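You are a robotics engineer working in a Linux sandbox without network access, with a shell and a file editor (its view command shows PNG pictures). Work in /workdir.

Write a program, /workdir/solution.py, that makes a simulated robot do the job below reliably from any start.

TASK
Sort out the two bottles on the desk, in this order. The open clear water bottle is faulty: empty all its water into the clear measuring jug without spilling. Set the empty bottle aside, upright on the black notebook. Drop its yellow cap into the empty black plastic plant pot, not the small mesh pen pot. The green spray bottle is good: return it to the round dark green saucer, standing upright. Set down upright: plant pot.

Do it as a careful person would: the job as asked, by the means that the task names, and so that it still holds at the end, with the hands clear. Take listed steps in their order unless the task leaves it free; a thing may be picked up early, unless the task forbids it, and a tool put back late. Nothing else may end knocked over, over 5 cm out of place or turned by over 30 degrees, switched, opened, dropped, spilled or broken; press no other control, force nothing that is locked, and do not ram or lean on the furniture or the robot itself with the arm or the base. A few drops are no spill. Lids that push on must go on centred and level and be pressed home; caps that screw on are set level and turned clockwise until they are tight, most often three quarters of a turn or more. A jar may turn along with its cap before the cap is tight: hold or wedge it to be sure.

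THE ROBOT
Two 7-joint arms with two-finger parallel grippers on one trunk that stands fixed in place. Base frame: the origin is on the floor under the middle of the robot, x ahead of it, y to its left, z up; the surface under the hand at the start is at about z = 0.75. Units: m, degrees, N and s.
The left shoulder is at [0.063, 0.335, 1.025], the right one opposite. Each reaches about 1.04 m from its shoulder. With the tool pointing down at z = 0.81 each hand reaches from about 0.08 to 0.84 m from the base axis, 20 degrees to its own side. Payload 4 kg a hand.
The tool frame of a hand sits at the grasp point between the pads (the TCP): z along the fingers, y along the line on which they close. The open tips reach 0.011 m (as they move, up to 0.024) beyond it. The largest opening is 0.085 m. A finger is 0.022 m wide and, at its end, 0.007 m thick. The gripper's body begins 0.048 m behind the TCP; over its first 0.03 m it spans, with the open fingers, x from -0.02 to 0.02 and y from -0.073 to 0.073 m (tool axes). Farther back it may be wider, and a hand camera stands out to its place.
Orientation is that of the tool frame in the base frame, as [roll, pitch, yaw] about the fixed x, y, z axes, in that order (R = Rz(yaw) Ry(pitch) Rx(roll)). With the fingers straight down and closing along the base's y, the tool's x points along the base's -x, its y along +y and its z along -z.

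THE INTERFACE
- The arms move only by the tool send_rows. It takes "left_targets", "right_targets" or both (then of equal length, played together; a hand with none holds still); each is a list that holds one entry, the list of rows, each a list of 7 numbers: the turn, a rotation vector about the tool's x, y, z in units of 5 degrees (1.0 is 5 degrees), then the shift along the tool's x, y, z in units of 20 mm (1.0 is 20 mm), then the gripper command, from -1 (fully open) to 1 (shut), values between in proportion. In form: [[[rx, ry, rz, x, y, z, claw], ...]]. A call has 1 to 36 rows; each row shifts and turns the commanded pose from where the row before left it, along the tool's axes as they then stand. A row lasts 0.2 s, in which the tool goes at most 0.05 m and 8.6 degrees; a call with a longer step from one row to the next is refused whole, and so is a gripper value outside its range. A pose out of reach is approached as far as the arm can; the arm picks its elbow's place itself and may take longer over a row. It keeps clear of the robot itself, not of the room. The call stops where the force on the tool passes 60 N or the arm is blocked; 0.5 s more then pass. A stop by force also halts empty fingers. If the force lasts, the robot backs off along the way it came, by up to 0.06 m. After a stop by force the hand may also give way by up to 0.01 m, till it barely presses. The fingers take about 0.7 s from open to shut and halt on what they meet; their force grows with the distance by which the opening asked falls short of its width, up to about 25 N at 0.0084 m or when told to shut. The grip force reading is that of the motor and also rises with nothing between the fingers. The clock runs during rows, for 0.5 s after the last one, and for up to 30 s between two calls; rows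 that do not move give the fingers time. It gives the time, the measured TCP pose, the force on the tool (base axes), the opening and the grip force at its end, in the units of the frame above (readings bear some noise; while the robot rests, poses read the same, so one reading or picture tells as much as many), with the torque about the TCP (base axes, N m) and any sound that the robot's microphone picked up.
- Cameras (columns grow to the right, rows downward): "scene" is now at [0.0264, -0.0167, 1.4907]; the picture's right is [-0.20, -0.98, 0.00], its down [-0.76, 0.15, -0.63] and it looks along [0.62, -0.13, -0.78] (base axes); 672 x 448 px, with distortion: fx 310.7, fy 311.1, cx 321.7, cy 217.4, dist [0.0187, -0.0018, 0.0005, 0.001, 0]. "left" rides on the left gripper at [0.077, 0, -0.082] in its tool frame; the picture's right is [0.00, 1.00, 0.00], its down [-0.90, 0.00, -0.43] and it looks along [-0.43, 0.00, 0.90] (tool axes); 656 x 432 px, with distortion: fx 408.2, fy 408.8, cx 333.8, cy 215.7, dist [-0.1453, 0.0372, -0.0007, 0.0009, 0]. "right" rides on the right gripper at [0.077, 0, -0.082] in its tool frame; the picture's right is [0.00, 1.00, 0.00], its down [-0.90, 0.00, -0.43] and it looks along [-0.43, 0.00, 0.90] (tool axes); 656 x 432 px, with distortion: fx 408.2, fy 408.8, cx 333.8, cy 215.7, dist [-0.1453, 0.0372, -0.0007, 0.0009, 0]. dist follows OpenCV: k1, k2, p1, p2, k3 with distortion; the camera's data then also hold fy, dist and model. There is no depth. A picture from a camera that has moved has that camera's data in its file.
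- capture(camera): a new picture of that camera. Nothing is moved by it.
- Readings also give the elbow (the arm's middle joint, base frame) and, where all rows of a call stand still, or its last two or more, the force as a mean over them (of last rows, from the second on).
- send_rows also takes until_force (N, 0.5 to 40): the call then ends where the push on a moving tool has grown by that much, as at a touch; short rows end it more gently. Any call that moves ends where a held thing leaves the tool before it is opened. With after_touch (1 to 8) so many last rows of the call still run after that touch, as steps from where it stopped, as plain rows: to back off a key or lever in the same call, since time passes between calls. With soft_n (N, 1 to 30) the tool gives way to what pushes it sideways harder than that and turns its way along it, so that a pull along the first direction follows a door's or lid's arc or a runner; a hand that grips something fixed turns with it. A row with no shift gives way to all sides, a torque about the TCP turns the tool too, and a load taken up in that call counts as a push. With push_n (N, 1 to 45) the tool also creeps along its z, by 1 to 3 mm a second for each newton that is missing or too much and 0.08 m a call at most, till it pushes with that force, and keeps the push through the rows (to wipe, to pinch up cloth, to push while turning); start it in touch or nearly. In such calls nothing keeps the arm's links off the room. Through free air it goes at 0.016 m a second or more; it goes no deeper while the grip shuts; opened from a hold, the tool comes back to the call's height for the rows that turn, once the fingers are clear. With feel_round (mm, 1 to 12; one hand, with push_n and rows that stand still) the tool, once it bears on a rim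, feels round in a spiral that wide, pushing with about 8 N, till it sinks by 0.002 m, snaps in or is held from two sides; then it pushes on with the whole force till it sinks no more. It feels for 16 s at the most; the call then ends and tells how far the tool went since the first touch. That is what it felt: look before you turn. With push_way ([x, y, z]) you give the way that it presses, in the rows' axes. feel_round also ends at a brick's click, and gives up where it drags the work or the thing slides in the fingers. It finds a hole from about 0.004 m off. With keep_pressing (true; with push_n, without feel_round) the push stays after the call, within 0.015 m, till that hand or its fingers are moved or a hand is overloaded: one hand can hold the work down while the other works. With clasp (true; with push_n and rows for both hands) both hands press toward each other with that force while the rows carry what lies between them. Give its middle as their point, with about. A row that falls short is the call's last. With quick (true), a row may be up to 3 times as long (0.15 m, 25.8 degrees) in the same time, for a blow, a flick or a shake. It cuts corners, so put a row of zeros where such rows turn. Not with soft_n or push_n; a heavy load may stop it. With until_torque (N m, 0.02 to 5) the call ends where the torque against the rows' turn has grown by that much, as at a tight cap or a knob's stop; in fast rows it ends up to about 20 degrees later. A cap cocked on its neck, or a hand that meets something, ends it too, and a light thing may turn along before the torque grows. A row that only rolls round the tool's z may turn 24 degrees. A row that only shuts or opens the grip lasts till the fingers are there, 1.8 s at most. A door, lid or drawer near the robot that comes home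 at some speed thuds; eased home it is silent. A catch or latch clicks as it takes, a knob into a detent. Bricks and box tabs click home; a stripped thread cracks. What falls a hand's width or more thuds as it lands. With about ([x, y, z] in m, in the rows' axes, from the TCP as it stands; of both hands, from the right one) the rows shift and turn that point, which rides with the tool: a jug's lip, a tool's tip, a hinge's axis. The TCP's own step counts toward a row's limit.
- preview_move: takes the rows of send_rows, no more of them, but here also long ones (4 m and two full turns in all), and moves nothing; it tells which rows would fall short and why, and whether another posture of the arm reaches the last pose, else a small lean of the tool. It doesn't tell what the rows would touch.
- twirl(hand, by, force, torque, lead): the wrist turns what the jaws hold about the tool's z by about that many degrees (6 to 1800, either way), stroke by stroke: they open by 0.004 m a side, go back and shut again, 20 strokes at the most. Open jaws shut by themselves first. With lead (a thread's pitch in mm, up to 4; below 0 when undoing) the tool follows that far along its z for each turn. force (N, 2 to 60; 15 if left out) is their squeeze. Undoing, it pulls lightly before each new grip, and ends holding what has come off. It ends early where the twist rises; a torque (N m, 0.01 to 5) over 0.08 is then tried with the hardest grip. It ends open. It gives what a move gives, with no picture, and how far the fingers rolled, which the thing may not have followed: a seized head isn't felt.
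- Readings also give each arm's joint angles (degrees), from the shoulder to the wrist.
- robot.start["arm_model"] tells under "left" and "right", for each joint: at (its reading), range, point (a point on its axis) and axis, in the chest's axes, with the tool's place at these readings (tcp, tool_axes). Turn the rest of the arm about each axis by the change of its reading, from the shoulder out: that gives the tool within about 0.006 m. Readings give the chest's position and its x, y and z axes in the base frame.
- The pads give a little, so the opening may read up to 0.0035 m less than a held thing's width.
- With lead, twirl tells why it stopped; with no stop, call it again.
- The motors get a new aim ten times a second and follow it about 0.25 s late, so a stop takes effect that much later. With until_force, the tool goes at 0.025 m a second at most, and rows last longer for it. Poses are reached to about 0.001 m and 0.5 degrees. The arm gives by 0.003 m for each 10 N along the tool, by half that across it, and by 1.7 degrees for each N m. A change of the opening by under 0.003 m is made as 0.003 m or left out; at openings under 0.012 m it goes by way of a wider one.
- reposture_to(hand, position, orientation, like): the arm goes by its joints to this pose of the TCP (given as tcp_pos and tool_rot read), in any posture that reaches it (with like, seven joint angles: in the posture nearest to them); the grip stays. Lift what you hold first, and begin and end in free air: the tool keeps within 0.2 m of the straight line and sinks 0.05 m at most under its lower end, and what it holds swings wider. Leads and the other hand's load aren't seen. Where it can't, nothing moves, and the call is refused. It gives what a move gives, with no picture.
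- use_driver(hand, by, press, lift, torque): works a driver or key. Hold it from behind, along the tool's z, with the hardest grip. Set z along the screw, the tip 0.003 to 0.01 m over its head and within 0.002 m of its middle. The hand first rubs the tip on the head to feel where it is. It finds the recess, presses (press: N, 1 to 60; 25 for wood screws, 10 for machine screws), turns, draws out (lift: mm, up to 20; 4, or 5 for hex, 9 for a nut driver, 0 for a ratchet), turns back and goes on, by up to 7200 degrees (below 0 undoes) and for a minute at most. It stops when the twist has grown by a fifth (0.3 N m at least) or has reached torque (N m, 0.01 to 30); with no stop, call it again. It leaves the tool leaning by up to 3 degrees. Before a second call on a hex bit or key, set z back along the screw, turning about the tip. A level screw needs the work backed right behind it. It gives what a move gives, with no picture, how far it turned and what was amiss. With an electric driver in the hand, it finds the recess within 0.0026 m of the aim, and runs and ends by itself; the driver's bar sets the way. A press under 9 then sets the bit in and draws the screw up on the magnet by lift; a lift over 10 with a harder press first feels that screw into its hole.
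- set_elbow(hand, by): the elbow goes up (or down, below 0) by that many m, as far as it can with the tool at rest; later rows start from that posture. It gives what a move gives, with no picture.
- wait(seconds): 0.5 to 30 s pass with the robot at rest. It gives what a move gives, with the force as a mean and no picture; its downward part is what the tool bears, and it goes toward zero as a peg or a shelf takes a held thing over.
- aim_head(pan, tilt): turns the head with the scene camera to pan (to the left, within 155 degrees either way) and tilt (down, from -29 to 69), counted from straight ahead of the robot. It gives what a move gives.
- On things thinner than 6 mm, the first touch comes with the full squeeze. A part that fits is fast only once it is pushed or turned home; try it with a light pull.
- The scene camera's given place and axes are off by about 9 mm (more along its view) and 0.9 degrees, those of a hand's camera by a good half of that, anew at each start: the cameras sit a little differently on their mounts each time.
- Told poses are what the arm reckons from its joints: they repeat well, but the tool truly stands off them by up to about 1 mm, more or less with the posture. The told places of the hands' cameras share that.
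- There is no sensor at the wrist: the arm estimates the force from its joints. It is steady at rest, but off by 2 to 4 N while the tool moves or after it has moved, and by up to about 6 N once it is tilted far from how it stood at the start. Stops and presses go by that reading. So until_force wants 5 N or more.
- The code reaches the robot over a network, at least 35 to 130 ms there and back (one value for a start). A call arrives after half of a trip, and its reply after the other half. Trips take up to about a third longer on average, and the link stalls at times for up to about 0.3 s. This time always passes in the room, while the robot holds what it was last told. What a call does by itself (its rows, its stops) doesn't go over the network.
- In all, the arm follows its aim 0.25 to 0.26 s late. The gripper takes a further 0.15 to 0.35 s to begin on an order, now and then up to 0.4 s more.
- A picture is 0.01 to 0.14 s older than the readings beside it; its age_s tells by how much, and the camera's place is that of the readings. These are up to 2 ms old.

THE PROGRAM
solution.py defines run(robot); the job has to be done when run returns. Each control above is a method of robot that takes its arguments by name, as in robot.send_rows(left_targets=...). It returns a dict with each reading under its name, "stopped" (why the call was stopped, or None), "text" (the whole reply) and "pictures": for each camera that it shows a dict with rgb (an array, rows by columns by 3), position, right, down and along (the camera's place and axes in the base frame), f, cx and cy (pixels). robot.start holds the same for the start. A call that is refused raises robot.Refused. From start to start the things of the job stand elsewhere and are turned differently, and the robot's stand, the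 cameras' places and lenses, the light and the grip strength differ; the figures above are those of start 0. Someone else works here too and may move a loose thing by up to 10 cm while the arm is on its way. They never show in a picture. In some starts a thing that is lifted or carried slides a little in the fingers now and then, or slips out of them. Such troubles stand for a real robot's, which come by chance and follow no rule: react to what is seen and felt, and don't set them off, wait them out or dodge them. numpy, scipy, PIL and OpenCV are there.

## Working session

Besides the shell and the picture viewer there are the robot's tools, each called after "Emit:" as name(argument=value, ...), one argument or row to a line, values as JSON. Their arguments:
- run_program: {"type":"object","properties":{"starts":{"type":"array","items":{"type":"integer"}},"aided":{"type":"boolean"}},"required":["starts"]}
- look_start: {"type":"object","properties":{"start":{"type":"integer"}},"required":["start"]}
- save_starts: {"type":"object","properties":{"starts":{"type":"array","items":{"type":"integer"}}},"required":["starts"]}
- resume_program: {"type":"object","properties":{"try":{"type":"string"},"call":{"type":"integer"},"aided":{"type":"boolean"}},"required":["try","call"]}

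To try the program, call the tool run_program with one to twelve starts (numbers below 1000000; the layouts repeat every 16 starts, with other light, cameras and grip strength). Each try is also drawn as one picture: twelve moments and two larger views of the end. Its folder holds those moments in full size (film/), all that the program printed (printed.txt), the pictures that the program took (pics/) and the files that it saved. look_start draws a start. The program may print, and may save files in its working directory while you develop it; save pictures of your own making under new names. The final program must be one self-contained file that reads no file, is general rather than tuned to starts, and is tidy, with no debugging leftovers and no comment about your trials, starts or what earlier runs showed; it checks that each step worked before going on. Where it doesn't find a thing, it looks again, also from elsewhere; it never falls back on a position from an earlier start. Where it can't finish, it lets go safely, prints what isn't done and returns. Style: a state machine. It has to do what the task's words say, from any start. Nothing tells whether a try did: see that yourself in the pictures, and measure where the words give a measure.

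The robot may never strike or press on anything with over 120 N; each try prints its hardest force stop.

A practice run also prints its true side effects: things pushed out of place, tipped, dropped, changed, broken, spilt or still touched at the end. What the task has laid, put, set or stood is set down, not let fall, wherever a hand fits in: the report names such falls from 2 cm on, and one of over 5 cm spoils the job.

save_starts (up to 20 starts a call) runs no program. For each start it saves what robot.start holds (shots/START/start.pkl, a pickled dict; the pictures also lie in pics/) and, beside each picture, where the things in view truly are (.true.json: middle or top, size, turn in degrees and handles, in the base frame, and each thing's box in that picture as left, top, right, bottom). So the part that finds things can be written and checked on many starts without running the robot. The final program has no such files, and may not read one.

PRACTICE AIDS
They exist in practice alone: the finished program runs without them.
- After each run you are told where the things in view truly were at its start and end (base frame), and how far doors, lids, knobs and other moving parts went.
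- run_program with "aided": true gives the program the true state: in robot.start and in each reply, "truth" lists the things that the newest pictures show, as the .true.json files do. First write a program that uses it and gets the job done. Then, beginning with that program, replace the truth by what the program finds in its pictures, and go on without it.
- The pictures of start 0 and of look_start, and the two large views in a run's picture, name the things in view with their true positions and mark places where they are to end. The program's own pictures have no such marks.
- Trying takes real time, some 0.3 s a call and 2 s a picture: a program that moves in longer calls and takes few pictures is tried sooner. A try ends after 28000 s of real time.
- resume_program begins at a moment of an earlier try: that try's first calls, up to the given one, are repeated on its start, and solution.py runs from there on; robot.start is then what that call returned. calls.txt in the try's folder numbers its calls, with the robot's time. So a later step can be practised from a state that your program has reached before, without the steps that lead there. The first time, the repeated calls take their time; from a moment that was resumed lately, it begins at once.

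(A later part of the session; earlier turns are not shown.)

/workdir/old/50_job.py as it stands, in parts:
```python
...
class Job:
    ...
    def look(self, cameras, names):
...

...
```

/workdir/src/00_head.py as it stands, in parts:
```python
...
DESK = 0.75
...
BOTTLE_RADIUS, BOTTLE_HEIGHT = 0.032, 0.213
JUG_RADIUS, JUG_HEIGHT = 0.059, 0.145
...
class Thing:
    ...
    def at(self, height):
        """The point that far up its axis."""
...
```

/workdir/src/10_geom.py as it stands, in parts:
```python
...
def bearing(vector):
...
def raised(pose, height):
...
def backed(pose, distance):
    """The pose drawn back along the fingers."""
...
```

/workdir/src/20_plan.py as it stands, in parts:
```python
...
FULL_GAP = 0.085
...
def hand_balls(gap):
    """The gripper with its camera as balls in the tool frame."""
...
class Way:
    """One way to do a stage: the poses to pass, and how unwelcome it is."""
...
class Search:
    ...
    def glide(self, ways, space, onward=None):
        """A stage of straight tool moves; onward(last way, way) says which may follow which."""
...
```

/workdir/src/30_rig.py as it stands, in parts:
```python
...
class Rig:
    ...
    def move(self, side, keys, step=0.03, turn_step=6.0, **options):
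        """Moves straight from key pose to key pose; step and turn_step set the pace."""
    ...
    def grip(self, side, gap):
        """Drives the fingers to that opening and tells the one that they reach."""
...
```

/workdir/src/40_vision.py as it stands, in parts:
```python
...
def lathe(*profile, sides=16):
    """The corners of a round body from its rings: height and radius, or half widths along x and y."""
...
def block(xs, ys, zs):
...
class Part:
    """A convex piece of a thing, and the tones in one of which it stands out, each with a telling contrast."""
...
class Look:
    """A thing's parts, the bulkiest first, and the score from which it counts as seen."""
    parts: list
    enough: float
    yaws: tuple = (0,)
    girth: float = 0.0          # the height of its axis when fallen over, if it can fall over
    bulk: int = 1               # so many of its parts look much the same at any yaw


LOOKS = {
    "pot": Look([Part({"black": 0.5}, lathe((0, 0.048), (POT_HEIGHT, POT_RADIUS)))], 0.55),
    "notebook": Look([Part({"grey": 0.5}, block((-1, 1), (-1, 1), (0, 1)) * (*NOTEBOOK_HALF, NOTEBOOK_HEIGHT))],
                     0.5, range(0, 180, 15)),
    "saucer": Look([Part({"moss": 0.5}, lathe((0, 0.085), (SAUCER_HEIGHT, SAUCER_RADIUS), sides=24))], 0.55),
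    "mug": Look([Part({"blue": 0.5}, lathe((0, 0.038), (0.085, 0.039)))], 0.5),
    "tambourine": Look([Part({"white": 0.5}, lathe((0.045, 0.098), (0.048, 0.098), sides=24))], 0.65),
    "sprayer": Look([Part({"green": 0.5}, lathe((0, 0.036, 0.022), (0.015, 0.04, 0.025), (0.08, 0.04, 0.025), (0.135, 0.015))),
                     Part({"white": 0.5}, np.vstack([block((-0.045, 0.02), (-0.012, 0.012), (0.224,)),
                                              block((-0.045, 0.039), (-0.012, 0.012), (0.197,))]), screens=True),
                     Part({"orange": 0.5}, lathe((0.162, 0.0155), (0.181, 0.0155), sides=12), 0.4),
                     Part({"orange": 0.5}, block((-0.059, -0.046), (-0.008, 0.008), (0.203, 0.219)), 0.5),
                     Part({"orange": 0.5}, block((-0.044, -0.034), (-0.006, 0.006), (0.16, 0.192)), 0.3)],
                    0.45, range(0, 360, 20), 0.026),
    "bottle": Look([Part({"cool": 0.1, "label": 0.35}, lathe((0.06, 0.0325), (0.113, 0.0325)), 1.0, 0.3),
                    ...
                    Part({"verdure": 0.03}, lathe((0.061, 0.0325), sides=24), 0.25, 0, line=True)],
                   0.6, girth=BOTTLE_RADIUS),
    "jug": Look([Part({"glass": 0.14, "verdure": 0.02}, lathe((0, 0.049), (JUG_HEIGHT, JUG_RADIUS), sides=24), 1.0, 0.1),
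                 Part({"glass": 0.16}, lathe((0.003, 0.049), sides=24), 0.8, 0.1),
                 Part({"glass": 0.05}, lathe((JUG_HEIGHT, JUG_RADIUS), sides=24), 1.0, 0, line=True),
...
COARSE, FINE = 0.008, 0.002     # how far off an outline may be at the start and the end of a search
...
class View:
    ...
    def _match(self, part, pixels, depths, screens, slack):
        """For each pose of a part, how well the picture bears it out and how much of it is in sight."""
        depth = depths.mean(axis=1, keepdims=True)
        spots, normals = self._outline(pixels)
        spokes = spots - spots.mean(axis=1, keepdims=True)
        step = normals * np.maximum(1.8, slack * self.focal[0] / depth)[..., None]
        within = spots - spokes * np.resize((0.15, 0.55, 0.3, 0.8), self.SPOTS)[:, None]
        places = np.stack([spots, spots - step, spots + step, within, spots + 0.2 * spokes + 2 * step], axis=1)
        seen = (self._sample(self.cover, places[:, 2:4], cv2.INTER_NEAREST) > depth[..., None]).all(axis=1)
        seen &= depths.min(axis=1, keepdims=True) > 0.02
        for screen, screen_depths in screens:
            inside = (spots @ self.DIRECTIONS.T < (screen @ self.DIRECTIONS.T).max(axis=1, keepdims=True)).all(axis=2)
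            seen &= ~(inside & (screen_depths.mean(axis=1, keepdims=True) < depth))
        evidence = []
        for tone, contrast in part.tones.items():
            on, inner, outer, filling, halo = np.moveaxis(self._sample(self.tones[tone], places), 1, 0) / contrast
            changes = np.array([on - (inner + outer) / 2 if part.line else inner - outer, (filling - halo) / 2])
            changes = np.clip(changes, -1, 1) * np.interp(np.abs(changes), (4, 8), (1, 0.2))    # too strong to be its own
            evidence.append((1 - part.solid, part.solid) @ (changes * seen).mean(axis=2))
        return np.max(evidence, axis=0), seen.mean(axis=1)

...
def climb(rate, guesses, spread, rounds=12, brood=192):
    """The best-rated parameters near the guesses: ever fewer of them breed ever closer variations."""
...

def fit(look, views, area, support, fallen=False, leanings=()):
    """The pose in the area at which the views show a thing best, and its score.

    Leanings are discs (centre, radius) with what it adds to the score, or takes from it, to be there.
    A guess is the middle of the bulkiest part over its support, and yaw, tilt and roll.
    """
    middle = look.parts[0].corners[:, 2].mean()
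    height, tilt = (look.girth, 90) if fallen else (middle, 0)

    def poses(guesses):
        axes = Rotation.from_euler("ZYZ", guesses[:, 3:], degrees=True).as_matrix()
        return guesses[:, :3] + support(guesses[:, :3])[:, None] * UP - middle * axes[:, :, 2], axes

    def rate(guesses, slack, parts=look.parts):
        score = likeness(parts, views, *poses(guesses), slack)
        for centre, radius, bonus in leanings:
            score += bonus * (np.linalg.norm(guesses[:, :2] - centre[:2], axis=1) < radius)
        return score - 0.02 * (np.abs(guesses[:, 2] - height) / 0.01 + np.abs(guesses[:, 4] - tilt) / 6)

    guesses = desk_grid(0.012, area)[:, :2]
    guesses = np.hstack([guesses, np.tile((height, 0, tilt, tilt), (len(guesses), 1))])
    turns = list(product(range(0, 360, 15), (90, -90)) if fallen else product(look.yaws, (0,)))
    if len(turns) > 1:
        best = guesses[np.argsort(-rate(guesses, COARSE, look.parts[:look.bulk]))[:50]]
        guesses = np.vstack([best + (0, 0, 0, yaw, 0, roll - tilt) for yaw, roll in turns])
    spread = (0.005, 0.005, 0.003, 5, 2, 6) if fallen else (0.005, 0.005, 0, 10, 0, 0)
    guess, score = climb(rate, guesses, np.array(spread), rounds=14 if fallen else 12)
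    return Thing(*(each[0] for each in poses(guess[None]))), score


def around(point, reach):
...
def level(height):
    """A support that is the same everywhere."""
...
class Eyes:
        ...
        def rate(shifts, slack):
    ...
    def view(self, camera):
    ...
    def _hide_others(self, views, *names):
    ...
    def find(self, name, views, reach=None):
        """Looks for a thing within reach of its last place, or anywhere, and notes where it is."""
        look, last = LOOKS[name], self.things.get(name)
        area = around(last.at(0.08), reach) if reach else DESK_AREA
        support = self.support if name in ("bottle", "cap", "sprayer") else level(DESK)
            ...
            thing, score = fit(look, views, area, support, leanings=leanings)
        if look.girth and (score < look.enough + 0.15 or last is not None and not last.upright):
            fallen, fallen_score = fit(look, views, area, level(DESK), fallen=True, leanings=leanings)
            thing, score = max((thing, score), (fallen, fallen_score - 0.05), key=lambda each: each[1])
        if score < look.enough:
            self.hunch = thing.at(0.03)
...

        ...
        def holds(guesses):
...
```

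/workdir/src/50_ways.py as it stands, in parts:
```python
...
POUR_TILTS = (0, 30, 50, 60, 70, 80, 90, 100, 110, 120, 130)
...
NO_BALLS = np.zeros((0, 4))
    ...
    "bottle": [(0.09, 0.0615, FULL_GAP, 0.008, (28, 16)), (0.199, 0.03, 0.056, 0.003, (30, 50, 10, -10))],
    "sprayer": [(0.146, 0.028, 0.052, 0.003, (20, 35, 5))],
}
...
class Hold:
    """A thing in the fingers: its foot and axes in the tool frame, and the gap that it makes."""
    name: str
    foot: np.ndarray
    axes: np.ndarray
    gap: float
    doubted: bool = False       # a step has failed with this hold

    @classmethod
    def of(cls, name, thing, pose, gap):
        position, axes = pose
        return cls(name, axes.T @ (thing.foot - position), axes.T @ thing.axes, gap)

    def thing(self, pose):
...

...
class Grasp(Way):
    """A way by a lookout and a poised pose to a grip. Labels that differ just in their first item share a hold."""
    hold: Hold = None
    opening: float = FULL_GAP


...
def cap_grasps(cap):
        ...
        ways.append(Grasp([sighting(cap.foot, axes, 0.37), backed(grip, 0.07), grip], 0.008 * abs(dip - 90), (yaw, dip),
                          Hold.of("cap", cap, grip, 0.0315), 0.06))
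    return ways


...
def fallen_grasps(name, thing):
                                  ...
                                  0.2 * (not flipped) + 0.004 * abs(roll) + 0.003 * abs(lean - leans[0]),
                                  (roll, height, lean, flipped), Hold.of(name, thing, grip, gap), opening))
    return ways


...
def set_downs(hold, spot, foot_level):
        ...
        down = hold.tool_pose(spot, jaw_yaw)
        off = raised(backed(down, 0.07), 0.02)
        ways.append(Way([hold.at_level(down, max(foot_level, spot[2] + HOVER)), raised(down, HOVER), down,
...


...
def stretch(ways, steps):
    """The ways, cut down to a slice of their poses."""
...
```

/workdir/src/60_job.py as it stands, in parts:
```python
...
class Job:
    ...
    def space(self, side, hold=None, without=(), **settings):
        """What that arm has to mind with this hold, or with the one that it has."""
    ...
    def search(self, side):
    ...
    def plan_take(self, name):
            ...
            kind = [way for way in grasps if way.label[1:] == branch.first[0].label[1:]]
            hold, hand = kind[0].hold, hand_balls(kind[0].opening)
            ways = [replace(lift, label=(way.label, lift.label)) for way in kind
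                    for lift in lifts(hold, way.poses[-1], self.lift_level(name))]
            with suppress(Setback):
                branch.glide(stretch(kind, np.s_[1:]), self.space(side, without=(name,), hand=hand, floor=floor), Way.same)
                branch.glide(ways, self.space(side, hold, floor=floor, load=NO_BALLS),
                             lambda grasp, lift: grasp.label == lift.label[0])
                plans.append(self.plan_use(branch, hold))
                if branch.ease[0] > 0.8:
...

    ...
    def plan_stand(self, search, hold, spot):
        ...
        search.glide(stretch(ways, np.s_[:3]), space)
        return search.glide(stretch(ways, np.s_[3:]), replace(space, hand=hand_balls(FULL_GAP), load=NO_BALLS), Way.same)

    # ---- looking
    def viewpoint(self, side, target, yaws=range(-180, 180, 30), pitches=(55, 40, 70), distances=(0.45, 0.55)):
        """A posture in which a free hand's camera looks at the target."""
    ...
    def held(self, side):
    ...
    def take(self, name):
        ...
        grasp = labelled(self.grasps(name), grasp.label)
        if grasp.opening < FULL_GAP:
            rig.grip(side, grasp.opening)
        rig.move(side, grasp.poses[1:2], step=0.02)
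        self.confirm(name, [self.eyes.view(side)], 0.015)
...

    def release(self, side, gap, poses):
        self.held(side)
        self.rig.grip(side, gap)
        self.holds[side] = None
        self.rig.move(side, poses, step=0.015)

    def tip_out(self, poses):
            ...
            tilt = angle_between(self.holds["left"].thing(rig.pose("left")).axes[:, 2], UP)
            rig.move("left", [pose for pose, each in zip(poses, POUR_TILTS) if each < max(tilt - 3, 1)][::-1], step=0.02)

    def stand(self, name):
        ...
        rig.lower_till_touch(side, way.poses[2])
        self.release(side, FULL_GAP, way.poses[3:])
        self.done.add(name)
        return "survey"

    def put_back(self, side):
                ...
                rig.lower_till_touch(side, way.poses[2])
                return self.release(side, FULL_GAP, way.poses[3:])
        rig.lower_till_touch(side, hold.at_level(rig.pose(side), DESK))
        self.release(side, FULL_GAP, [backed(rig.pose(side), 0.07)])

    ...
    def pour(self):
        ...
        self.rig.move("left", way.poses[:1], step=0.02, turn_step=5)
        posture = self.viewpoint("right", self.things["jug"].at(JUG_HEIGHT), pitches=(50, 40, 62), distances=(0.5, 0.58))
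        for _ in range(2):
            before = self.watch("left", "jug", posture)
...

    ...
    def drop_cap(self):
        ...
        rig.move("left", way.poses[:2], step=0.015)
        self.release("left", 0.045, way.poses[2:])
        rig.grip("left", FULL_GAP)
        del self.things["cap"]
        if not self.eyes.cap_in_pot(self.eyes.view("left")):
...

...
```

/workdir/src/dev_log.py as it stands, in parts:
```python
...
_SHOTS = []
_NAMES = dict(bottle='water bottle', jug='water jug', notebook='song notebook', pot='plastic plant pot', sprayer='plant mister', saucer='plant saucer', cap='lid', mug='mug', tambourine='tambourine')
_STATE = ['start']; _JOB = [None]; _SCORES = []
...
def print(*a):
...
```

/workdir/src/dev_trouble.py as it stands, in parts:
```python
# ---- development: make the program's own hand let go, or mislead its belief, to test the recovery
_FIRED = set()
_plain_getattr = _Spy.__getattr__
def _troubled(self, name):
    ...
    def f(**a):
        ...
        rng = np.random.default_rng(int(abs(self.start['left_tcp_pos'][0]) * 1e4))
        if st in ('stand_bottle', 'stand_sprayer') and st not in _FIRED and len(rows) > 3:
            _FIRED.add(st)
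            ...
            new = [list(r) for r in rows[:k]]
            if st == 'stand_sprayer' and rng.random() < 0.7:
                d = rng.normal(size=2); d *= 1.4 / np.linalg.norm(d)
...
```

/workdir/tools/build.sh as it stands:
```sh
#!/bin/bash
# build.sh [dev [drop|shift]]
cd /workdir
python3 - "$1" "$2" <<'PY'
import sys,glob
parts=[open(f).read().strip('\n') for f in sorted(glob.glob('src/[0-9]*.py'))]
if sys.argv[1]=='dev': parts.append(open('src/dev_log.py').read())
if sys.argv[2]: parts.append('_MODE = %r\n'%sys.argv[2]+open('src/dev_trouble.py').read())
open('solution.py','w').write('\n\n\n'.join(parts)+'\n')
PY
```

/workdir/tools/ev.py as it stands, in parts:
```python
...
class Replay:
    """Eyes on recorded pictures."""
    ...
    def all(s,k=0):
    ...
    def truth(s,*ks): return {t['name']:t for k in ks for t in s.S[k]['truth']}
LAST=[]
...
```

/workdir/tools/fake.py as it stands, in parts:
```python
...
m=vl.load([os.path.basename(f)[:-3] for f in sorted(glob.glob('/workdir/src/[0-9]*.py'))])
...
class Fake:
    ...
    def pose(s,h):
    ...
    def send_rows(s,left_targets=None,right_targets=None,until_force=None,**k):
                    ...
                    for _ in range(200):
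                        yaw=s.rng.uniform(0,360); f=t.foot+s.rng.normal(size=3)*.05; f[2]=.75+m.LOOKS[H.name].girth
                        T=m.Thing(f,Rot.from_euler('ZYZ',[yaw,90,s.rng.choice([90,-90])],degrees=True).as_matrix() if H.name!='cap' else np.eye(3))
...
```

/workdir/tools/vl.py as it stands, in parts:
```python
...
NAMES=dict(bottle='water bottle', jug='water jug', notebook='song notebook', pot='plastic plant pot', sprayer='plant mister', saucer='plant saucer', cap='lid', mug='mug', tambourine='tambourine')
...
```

View /workdir/view/b.jpg

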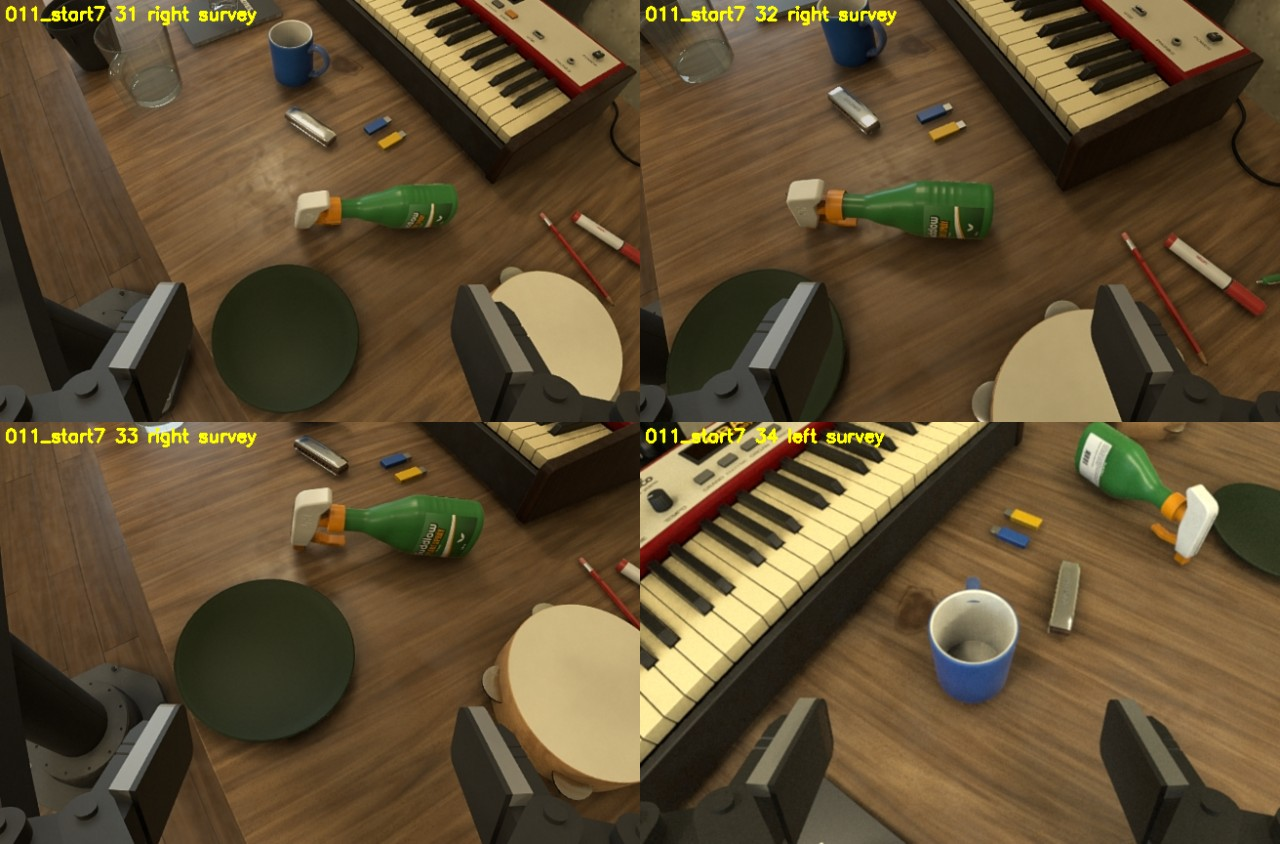

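```bash
cd /workdir; grep -h -A1 "gap 0.052" runs/011_start{0,2,3}/log.txt | grep -v "0.052" | cut -c1-150 | head; grep -h "gap 0.0[23]" runs/011_start{0,2,4}/log.txt | awk '{for(i=1;i<=NF;i++) if($i=="gap") print $4,$(i+1)}' | sort | uniq -c; cat tools/fallen.py tools/why.py; cat tools/ev.py | head -70
```

```text
# 126 capture right shot 36
--
# 144 capture right shot 41
--
# 146 send_rows right 1 t 340.5 [0.6029, -0.4453, 0.7797] [  8  57  44  79 -44  65 -22] gap 0.0279 24.7 F [-0.2, -0.7, 0.6]  
--
# 114 capture right shot 33
--
# 116 send_rows right 1 t 281.0 [0.5802, -0.344, 0.7741] [149 -55 131  96  57  52  98] gap 0.0296 23.5 F [-2.5, 1.7, 4.9]  
--
      8 left 0.0312
      4 left 0.0313
      6 right 0.0239
      7 right 0.0279
      5 right 0.0281
      1 right 0.0296
"""fallen.py NAME N: share of random fallen poses for which a plan exists"""
import sys; sys.path.insert(0,'/workdir/tools')
from fake import *
import traceback
import why; WHY=[]; why.patch(m,WHY)
name=sys.argv[1]; res=[]; t0=time.time()
for k in range(int(sys.argv[2]),int(sys.argv[3])):
    F=Fake(k,'none'); job=F.job=m.Job(F); rng=np.random.default_rng(k); W=F.W
    job.done={'pour'} if name=='bottle' else {'pour','bottle','cap'}
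    if name=='sprayer': W['bottle']=m.Thing(W['notebook'].at(.013)); a,b=W['sprayer'].foot,W['saucer'].foot
    else: a,b=W['jug'].foot,W['notebook'].foot
    for _ in range(2000):
        yaw=rng.uniform(0,360); f=a+(b-a)*rng.random()+rng.normal(size=3)*.06; f[2]=.75+m.LOOKS[name].girth
        T=m.Thing(f,Rot.from_euler('ZYZ',[yaw,90,rng.choice([90,-90])],degrees=True).as_matrix())
        front=W['notebook'].foot[0]+.115
        if all(.43<T.at(z)[0]<max(front,.88)-.03 and all(m.apart(T.at(z),o.foot)>.03+dict(RAD,jug=.055,pot=.055,mug=.04)[j] for j,o in W.items() if j not in (name,'saucer','notebook','cap')) for z in (0,.05,.1,.15,.2)): break
    WHY.clear(); W[name]=T; job.survey(); stage=[0]
    keep=m.Search._keep
    def K(s,*a):
        r=keep(s,*a); stage[0]=max(stage[0],len(s.story[0])); return r
    m.Search._keep=K
    try: p=job.plan_take(name); e=p.ease[0]; info=[w.label for w,_ in p.story[0]][::3]
    except m.Setback as x: e=0; info='stage %d'%stage[0]
    m.Search._keep=keep; res.append(e)
    if e<.4: print(k,T.at(.1).round(2),round(yaw),'%.2f'%e,info,'near',*['%s %.2f'%(j[:3],m.apart(T.at(.1),o.foot)) for j,o in W.items() if j in('pot','jug','mug','tambourine','sprayer') and j!=name and m.apart(T.at(.1),o.foot)<.17],*WHY[:6],flush=True)
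res=np.array(res); print('ok',(res>0).mean(),'easy',(res>.4).mean(),'cpu',(time.time()-t0)/len(res))
"""patches Search.glide to tell which limits killed the candidates of a failing stage"""
import numpy as np
from collections import Counter
def patch(m,out):
    glide=m.Search.glide
    def G(self,ways,sp,onward=None):
        try: return glide(self,ways,sp,onward)
        except m.Setback:
            arm=self.arm
            pairs=[(p,n) for p,st in enumerate(self.story) for n,w in enumerate(ways) if onward is None or onward(st[-1][0],w)]
            if not pairs: raise
            parents,which=np.array(pairs).T; q=self.q[parents]; pose=arm.forward(q)[:2]; dead=[None]*len(q)
            for key in zip(*(w.poses for w in ways)):
                end=tuple(np.array(x)[which] for x in zip(*key))
                for pos,ax in m.between(pose,end,.04,10):
                    q2,_=arm.follow(q,pos,ax); jump=np.abs(q2-q).max(axis=1); q=q2; at,fr,pts,_=arm.forward(q)
                    hand=m.placed(sp.hand,at,fr); load=m.placed(sp.load,at,fr); near=np.concatenate([hand,load],axis=1); links=arm.link_balls(pts); coarse=np.concatenate([links,near[:,::3]],axis=1)
                    sl=np.minimum(q-arm.low,arm.high-q)/arm.COMFORT
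                    gaps=np.linalg.norm(coarse[:,:,None,:3]-sp.others[:,:3],axis=3)
                    c=dict(hand=sp._from_columns(hand,sp.columns)/.025,load=sp._from_columns(load,sp.columns)/.025,floor=((hand[...,2]-hand[...,3]).min(axis=1)-sp.floor+.0125)/.025,
                       other=((gaps-coarse[:,:,None,3]-sp.others[:,3]).min(axis=(1,2))-.02)/.06,linkcol=sp._from_columns(links,sp.columns)/.06,trunk=sp._from_columns(coarse,sp.TRUNK)/.06,
                       linkfloor=(links[...,2].min(axis=1)-.055-m.CLUTTER_TOP)/.06,jump=3-jump/.25,bound=(sp.BOUNDS[1]-coarse[...,:2]).min(axis=(1,2))/.06,
                       astray=2-(np.linalg.norm(at-pos,axis=1)+.1*np.abs(fr-ax).max(axis=(1,2)))/.002,**{'j%d'%j:sl[:,j] for j in range(7)})
                    for i in range(len(q)):
                        if dead[i] is None:
                            k=next((k for k in c if k!='astray' and c[k][i]<=.05),'astray' if c['astray'][i]<=.05 else None); dead[i]=k
                pose=end
            out.append('s%d:%s'%(len(self.story[0]),','.join('%s%d'%kv for kv in Counter(map(str,dead)).most_common(3))))
            raise
    m.Search.glide=G
import sys,time; sys.path.insert(0,'tools')
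from vl import *
m=load(('00_head','10_geom','20_plan','30_rig','40_vision'))
np.set_printoptions(precision=2,suppress=True,linewidth=200)
def startpic(D,c):
    j=json.load(open(D['dir']+f'/pics/000_{c}.json')); j['rgb']=cv2.imread(D['dir']+f'/pics/000_{c}.png')[:,:,::-1].copy(); return j
class R:
    def __init__(s,D): s.start=dict(D['start'],pictures={c:startpic(D,c) for c in ('scene','left','right')})
def true(T,n):
    if isinstance(T,list): T={t['name']:t for t in T}
    t=T.get(NAMES[n])
    if not t: return None
    return m.Thing(np.array([*t['centre'][:2],t['foot_top_z'][0]])+{'jug':-0.0165,'sprayer':0.0095,'mug':-0.019}.get(n,0)*m.heading(t['yaw']),m.turn(m.UP,t['yaw']))
class Replay:
    """Eyes on recorded pictures."""
    def __init__(s,run):
        s.D=shots(run); s.S=s.D['shots']; s.rig=m.Rig(R(s.D)); s.eyes=m.Eyes(s.rig); s.queue=[]
        s.rig.picture=lambda c:pic(s.queue.pop(0))
    def view(s,k):
        s.rig.readings=s.S[k]['readings']; s.queue=[s.S[k]]; return s.eyes.view(s.S[k]['camera'])
    def all(s,k=0):
        s.rig.readings=s.S[k]['readings']; s.queue=s.S[k:k+3]; return s.eyes.all_views()
    def truth(s,*ks): return {t['name']:t for k in ks for t in s.S[k]['truth']}
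LAST=[]
_fit=m.fit
def fit(*a,**k):
    r=_fit(*a,**k); LAST.append(r[1]); return r
m.fit=fit
def err(f,t,n):
    sc='/'.join('%.2f'%x for x in LAST); LAST.clear()
    if f is None: return 'NONE '+sc
    if t is None: return '? '+sc
    d=1000*(f.foot-t.foot); y=''
    dy=m.bearing(f.axes[:,0])-m.bearing(t.axes[:,0])
    if n=='sprayer': y=' y%+d'%((dy+180)%360-180)
    if n=='notebook': y=' y%+d'%((dy+90)%180-90)
    return '%+d,%+d %s%s%s'%(d[0],d[1],sc,y,'' if f.upright else ' FALLEN')
if __name__=='__main__':
    for r in sys.argv[1:] or RUNS[1:]:
        t0=time.time(); P=Replay(r); V=P.all(); T=P.truth(0,1,2); LAST.clear()
        print(r,'cal %.1fs'%(time.time()-t0),*[(e*[1000,1000,1000,1,1,1]).round(1) for e in P.eyes.mounts.values()])
        print('  ',' | '.join(n[:4]+' '+err(P.eyes.find(n,V),true(T,n),n) for n in m.LOOKS),'%.1fs'%(time.time()-t0))
```

```bash
cd /workdir; python3 - <<'EOF'
def sub(p,*pairs):
    s=open(p).read()
    for a,b in pairs:
        assert s.count(a)==1,(p,a,s.count(a))
        s=s.replace(a,b)
    open(p,'w').write(s)
sub('src/40_vision.py',
('''    girth: float = 0.0          # the height of its axis when fallen over, if it can fall over
''','''    lies: tuple = ()            # how it may lie once fallen over: the height of its axis, tilt and roll
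'''),
('''    "sprayer": Look([Part({"green": 0.5}, lathe((0, 0.036, 0.022), (0.015, 0.04, 0.025), (0.08, 0.04, 0.025), (0.135, 0.015))),
                     Part({"white": 0.5}, np.vstack([block((-0.045, 0.02), (-0.012, 0.012), (0.224,)),
                                              block((-0.045, 0.039), (-0.012, 0.012), (0.197,))]), screens=True),
''','''    "sprayer": Look([Part({"green": 0.5}, lathe((0, 0.036, 0.022), (0.015, 0.04, 0.025), (0.08, 0.04, 0.025),
                                                (0.135, 0.015))),
                     Part({"white": 0.5}, np.vstack([block((-0.045, 0.02), (-0.012, 0.012), (0.224,)),
                                                     block((-0.045, 0.039), (-0.012, 0.012), (0.197,))]), screens=True),
'''),
('0.45, range(0, 360, 20), 0.026),','0.45, range(0, 360, 20), ((0.025, 90, 90), (0.025, 90, -90), (0.043, 85, 180))),'),
('0.6, girth=BOTTLE_RADIUS),','0.6, lies=((BOTTLE_RADIUS, 90, 0),)),'),
('def fit(look, views, area, support, fallen=False, leanings=()):','def fit(look, views, area, support, lie=None, leanings=()):'),
('''    height, tilt = (look.girth, 90) if fallen else (middle, 0)
''','''    height, tilt, roll = lie or (middle, 0, 0)
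'''),
('''    guesses = np.hstack([guesses, np.tile((height, 0, tilt, tilt), (len(guesses), 1))])
    turns = list(product(range(0, 360, 15), (90, -90)) if fallen else product(look.yaws, (0,)))
    if len(turns) > 1:
        best = guesses[np.argsort(-rate(guesses, COARSE, look.parts[:look.bulk]))[:50]]
        guesses = np.vstack([best + (0, 0, 0, yaw, 0, roll - tilt) for yaw, roll in turns])
    spread = (0.005, 0.005, 0.003, 5, 2, 6) if fallen else (0.005, 0.005, 0, 10, 0, 0)
    guess, score = climb(rate, guesses, np.array(spread), rounds=14 if fallen else 12)
''','''    guesses = np.hstack([guesses, np.tile((height, 0, tilt, roll), (len(guesses), 1))])
    yaws = range(0, 360, 15) if lie else look.yaws
    if len(yaws) > 1:
        best = guesses[np.argsort(-rate(guesses, COARSE, look.parts[:look.bulk]))[:50]]
        guesses = np.vstack([best + (0, 0, 0, yaw, 0, 0) for yaw in yaws])
    spread = (0.005, 0.005, 0.003, 5, 2, 6) if lie else (0.005, 0.005, 0, 10, 0, 0)
    guess, score = climb(rate, guesses, np.array(spread), rounds=14 if lie else 12)
'''),
('''        if look.girth and (score < look.enough + 0.15 or last is not None and not last.upright):
            fallen, fallen_score = fit(look, views, area, level(DESK), fallen=True, leanings=leanings)
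            thing, score = max((thing, score), (fallen, fallen_score - 0.05), key=lambda each: each[1])
''','''        if score < look.enough + 0.15 or last and not last.upright:
            fallen = [fit(look, views, area, level(DESK), lie, leanings) for lie in look.lies]
            thing, score = max([(thing, score + 0.05), *fallen], key=lambda each: each[1])
            score -= 0.05
'''),
('''    "jug": Look([Part({"glass": 0.14, "verdure": 0.02}, lathe((0, 0.049), (JUG_HEIGHT, JUG_RADIUS), sides=24), 1.0, 0.1),
''','''    "jug": Look([Part({"glass": 0.14, "verdure": 0.02}, lathe((0, 0.049), (JUG_HEIGHT, JUG_RADIUS), sides=24), 1, 0.1),
'''),
('''            changes = np.clip(changes, -1, 1) * np.interp(np.abs(changes), (4, 8), (1, 0.2))    # too strong to be its own
''','''            changes = np.clip(changes, -1, 1) * np.interp(np.abs(changes), (4, 8), (1, 0.2))    # glaring ones are alien
'''),
)
sub('src/50_ways.py',
('''    """A thing in the fingers: its foot and axes in the tool frame, and the gap that it makes."""
    name: str
    foot: np.ndarray
    axes: np.ndarray
    gap: float
''','''    """A thing in the fingers: its foot and axes in the tool frame, and the gap that it makes."""
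    name: str
    foot: np.ndarray
    axes: np.ndarray
    gap: float
    opening: float              # of the fingers as they come and go
'''),
('''    def of(cls, name, thing, pose, gap):
        position, axes = pose
        return cls(name, axes.T @ (thing.foot - position), axes.T @ thing.axes, gap)
''','''    def of(cls, name, thing, pose, gap, opening=FULL_GAP):
        position, axes = pose
        return cls(name, axes.T @ (thing.foot - position), axes.T @ thing.axes, gap, opening)
'''),
('''    hold: Hold = None
    opening: float = FULL_GAP
''','''    hold: Hold = None
'''),
('Hold.of("cap", cap, grip, 0.0315), 0.06))','Hold.of("cap", cap, grip, 0.0315, 0.06)))'),
('Hold.of(name, thing, grip, gap), opening))','Hold.of(name, thing, grip, gap, opening)))'),
('[(0.146, 0.028, 0.052, 0.003, (20, 35, 5))]','[(0.146, 0.03, 0.05, 0.003, (20, 35, 5, -8))]'),
('off = raised(backed(down, 0.07), 0.02)','off = backed(down, 0.085)'),
)
sub('src/60_job.py',
('hold, hand = kind[0].hold, hand_balls(kind[0].opening)','hold = kind[0].hold'),
('''                branch.glide(stretch(kind, np.s_[1:]), self.space(side, without=(name,), hand=hand, floor=floor), Way.same)
                branch.glide(ways, self.space(side, hold, floor=floor, load=NO_BALLS),
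                             lambda grasp, lift: grasp.label == lift.label[0])
''','''                branch.glide(stretch(kind, np.s_[1:]), replace(space, hand=hand_balls(hold.opening)), Way.same)
                branch.glide(ways, space, lambda grasp, lift: grasp.label == lift.label[0])
'''),
('''            ways = [replace(lift, label=(way.label, lift.label)) for way in kind
''','''            space = self.space(side, hold, floor=floor, load=NO_BALLS)
            ways = [replace(lift, label=(way.label, lift.label)) for way in kind
'''),
('''        return search.glide(stretch(ways, np.s_[3:]), replace(space, hand=hand_balls(FULL_GAP), load=NO_BALLS), Way.same)
''','''        space = replace(space, hand=hand_balls(hold.opening), load=NO_BALLS)
        return search.glide(stretch(ways, np.s_[3:]), space, Way.same)
'''),
('''        if grasp.opening < FULL_GAP:
            rig.grip(side, grasp.opening)
''','''        if grasp.hold.opening < FULL_GAP:
            rig.grip(side, grasp.hold.opening)
'''),
('''    def release(self, side, gap, poses):
        self.held(side)
        self.rig.grip(side, gap)
        self.holds[side] = None
        self.rig.move(side, poses, step=0.015)
''','''    def release(self, side, poses):
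        """Lets go, draws the hand off along the poses, and opens it wide."""
        opening = self.held(side).opening
        self.rig.grip(side, opening)
        self.holds[side] = None
        self.rig.move(side, poses, step=0.015)
        if opening < FULL_GAP:
            self.rig.grip(side, FULL_GAP)
'''),
('''        self.release(side, FULL_GAP, way.poses[3:])
        self.done''','''        self.release(side, way.poses[3:])
        self.done'''),
('return self.release(side, FULL_GAP, way.poses[3:])','return self.release(side, way.poses[3:])'),
('self.release(side, FULL_GAP, [backed(rig.pose(side), 0.07)])','self.release(side, [backed(rig.pose(side), 0.085)])'),
('''        self.release("left", 0.045, way.poses[2:])
        rig.grip("left", FULL_GAP)
''','''        self.release("left", way.poses[2:])
'''),
('''            rig.move("left", [pose for pose, each in zip(poses, POUR_TILTS) if each < max(tilt - 3, 1)][::-1], step=0.02)
''','''            passed = [pose for pose, each in zip(poses, POUR_TILTS) if each < max(tilt - 3, 1)]
            rig.move("left", passed[::-1], step=0.02)
'''),
('''        posture = self.viewpoint("right", self.things["jug"].at(JUG_HEIGHT), pitches=(50, 40, 62), distances=(0.5, 0.58))
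''','''        mouth = self.things["jug"].at(JUG_HEIGHT)
        posture = self.viewpoint("right", mouth, pitches=(50, 40, 62), distances=(0.5, 0.58))
'''),
)
EOF
sed -i 's/m.LOOKS\[H.name\].girth/(m.LOOKS[H.name].lies or [[0]])[0][0]/' tools/fake.py; sed -i 's/m.LOOKS\[name\].girth/m.LOOKS[name].lies[0][0]/' tools/fallen.py
awk 'length > 120 {print FILENAME": "FNR": "length}' src/[0-9]*.py; grep -n "girth\|fallen=" src/*.py tools/*.py | head
cat > /tmp/t1.py <<'EOF'
import sys; sys.path.insert(0,'/workdir/tools')
from ev import *
import re
for r in ('011_start0','011_start2','011_start3','011_start4','011_start7','011_start5','011_start6'):
    P=Replay(r); V=P.all()
    for n in m.LOOKS: P.eyes.find(n,V)
    for k,s in enumerate(P.S):
        if s['state']=='survey' and s['camera']=='scene':
            T=P.truth(k,k+1,k+2)
            hit=[n for n in ('bottle','sprayer') if NAMES[n] in T and T[NAMES[n]]['tilt']>45]
            if hit:
                n=hit[0]; t=T[NAMES[n]]; V=[P.view(j) for j in (k,k+1,k+2)]; LAST.clear(); t0=time.time(); f=P.eyes.find(n,V)
                print(r,k,n,np.round(LAST,2),f and (1000*(f.at(t['size'][2]/2)-0.0095*(n=='sprayer')*f.axes[:,0]-t['centre'])).round(),f and f.axes[2].round(2),t['tilt'],'%.1fs'%(time.time()-t0))
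                if n=='sprayer' or r in('011_start5','011_start6'): break
EOF
python3 /tmp/t1.py
```

```text
src/40_vision.py: 62: 121
tools/tune.py:13:def scores(P,n,L,V,T,fallen=False):
tools/tune.py:20:    zf=_fit(L,V,m.DESK_AREA,m.level(.75),fallen=True,leanings=ln)[1] if fallen else 0
011_start0 32 sprayer [0.23 0.69 0.48 0.51] [-4. -1.  1.] [ 0.09  1.   -0.02] 95 5.7s
011_start2 29 sprayer [0.21 0.66 0.5  0.42] [ 0.  2. -1.] [ 0.08  1.   -0.04] 95 5.8s
011_start3 29 sprayer [0.19 0.34 0.4  0.25] None None 95 5.4s
011_start4 9 bottle [0.31 0.6 ] None None 96 2.6s
011_start4 30 sprayer [0.22 0.61 0.48 0.29] [ 3.  2. -1.] [ 0.01  1.   -0.07] 95 5.4s
011_start7 29 sprayer [0.22 0.38 0.41 0.74] [ 2.  5. -3.] [0.99 0.13 0.09] 85 5.4s
011_start5 9 bottle [0.37 0.66] [-1. -1. -1.] [-1.    0.    0.01] 90 2.8s
011_start6 9 bottle [0.37 0.74] [-1. -4. -0.] [-1.   -0.08  0.  ] 90 2.9s
```

```bash
cd /workdir; cat > /tmp/t2.py <<'EOF'
import sys; sys.path.insert(0,'/workdir/tools')
from ev import *
r='011_start3'
P=Replay(r); V=P.all()
for n in m.LOOKS: P.eyes.find(n,V)
V=[P.view(j) for j in (29,30,31)]
L=m.LOOKS['sprayer']; P.eyes._hide_others(V,'sprayer')
print(P.truth(29,30,31)['plant mister'], {k:v.foot for k,v in P.eyes.things.items()})
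for lie in L.lies:
    for area in (m.DESK_AREA,m.around(np.array([.674,-.2]),.08)):
        t,s=m.fit(L,V,area,m.level(.75),lie); print(lie,t.at(.06),m.bearing(t.axes[:,2]),s)
EOF
python3 /tmp/t2.py; python3 tools/data.py 011_start3:29,31 2 640
```

```text
{'name': 'plant mister', 'centre': [0.674, -0.156, 0.772], 'size': [0.099, 0.052, 0.225], 'yaw': -8.0, 'tilt': 95, 'foot_top_z': [0.735, 0.809]} {'pot': array([0.54, 0.29, 0.75]), 'notebook': array([0.83, 0.28, 0.75]), 'saucer': array([ 0.56, -0.44,  0.75]), 'mug': array([0.85, 0.03, 0.75]), 'tambourine': array([ 0.85, -0.59,  0.75]), 'sprayer': array([ 0.77, -0.28,  0.75]), 'bottle': array([ 0.66, -0.2 ,  0.75]), 'jug': array([ 0.58, -0.04,  0.75]), 'cap': array([0.67, 0.42, 0.75])}
(0.025, 90, 90) [ 0.67 -0.21  0.78] 82.90562534421686 0.5743587975777695
(0.025, 90, 90) [ 0.67 -0.21  0.78] 84.46689507873363 0.5689741866835297
(0.025, 90, -90) [ 0.67 -0.21  0.77] 81.66895313299493 0.6676634730987792
(0.025, 90, -90) [ 0.67 -0.21  0.77] 81.81622801405456 0.6683131767450248
(0.043, 85, 180) [ 0.68 -0.21  0.78] 81.77469519376984 0.35773933412383874
(0.043, 85, 180) [ 0.68 -0.21  0.79] 90.10079089022285 0.33052868038843675
```

View /workdir/view/b.jpg

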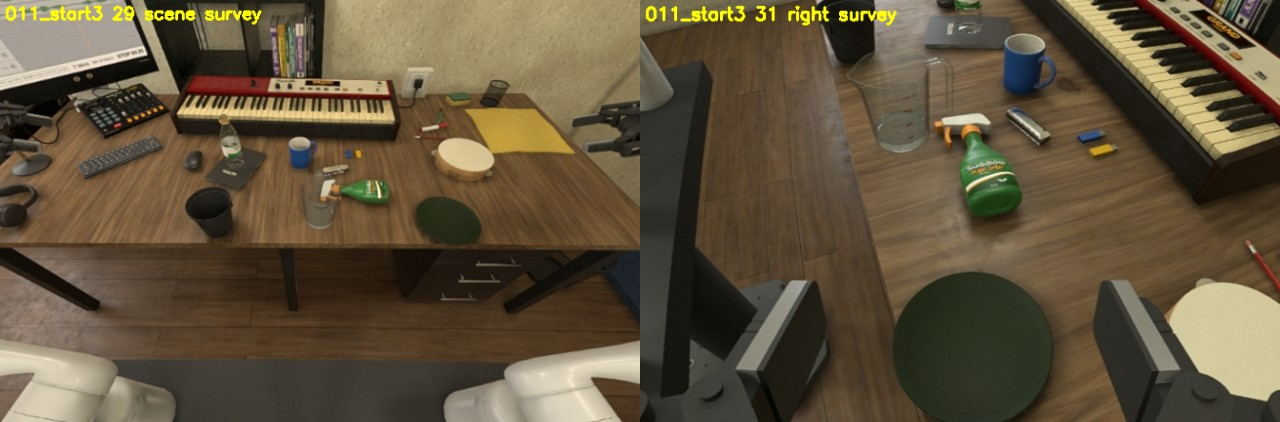

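```bash
cd /workdir; sed -n 62p src/40_vision.py; export OMP_NUM_THREADS=1; (python3 tools/fake.py none 0 1 2 3 4 5 6 7 > /tmp/a.txt 2>&1 &) ; python3 tools/fake.py none 8 9 10 11 12 13 14 15 > /tmp/b.txt 2>&1; sleep 20; cat /tmp/a.txt /tmp/b.txt | cut -c1-200
```

```text
MEMORY_STICK = Look([Part({"yellow": 0.5}, block((-0.02, 0.02), (-0.0095, 0.0095), (0, 0.008)))], 0.5, range(0, 180, 20))
0 t151 cpu13 bot (-115,25) (-150,0) 0.82 | cap (40,90) 20 0.92 | spr (0,0,70,False) 45 1.00
1 t138 cpu15 bot (-55,25) (-150,0) 0.79 | cap (-60,90) -80 1.00 | spr (0,180,50,True) -60 1.00
2 t147 cpu16 bot (-60,25) (-75,0) 0.76 | cap (-80,90) -120 0.93 | spr (0,180,70,True) -60 1.00
3 t152 cpu15 bot (-10,25) (-75,0) 0.50 | cap (-100,90) -140 1.00 | spr (0,0,50,True) -15 1.00
4 t145 cpu16 bot (-35,32) (-75,0) 0.95 | cap (-120,90) -140 1.00 | spr (0,180,70,False) 60 1.00
5 t145 cpu12 bot (-50,25) (-60,180) 0.91 | cap (-80,90) -80 1.00 | spr (0,0,90,False) 75 1.00
6 t151 cpu12 bot (-50,25) (-75,0) 0.91 | cap (-100,90) -140 1.00 | spr (0,0,70,False) 60 1.00
7 t158 cpu10 bot (-25,25) (-165,0) 0.24 | cap (0,90) -20 1.00 | spr (0,0,70,False) 0 1.00
8 t139 cpu11 bot (-60,25) (-105,0) 0.94 | cap (-60,90) -60 1.00 | spr (-35,0,50,True) -30 1.00
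9 t141 cpu12 bot (-60,25) (-90,0) 0.96 | cap (-60,90) -100 1.00 | spr (0,180,50,True) -75 1.00
10 t148 cpu17 bot (-30,25) (-60,0) 0.72 | cap (-120,66) -180 0.71 | spr (-24,0,50,True) 15 1.00
11 t151 cpu11 bot (-35,25) (-135,180) 0.89 | cap (-80,90) -120 1.00 | spr (0,180,50,False) -15 1.00
12 t137 cpu11 bot (-50,25) (-120,180) 0.91 | cap (-40,90) -80 1.00 | spr (0,180,50,True) -60 1.00
13 t142 cpu13 bot (-70,25) (-60,180) 0.86 | cap (-100,78) -60 0.95 | spr (0,0,70,False) 60 1.00
14 t158 cpu11 bot (-50,25) (-90,0) 0.93 | cap (-20,90) -60 0.87 | spr (12,180,70,False) -15 1.00
15 t145 cpu12 bot (5,25) (-75,0) 0.96 | cap (-40,90) -40 1.00 | spr (0,180,50,True) -45 1.00
```

```bash
cd /workdir; python3 - <<'EOF'
p='src/40_vision.py'; s=open(p).read()
s=s.replace('''(0, 0.008)))], 0.5, range(0, 180, 20))''','''(0, 0.008)))],
                    0.5, range(0, 180, 20))''')
open(p,'w').write(s)
p='src/dev_trouble.py'; s=open(p).read()
s=s.replace("if st in ('stand_bottle', 'stand_sprayer') and","if st in _DROPS and").replace("_FIRED = set()","_FIRED = set(); _DROPS = ('stand_sprayer',) + ('stand_bottle',) * ('bottle' in _MODE)")
s=s.replace("rng.random() < 0.7","rng.random() < 0.6")
open(p,'w').write(s)
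EOF
tools/build.sh dev drop+shift; python3 -c "import solution" ; rm -f log.txt
```

```text
(no output)
```

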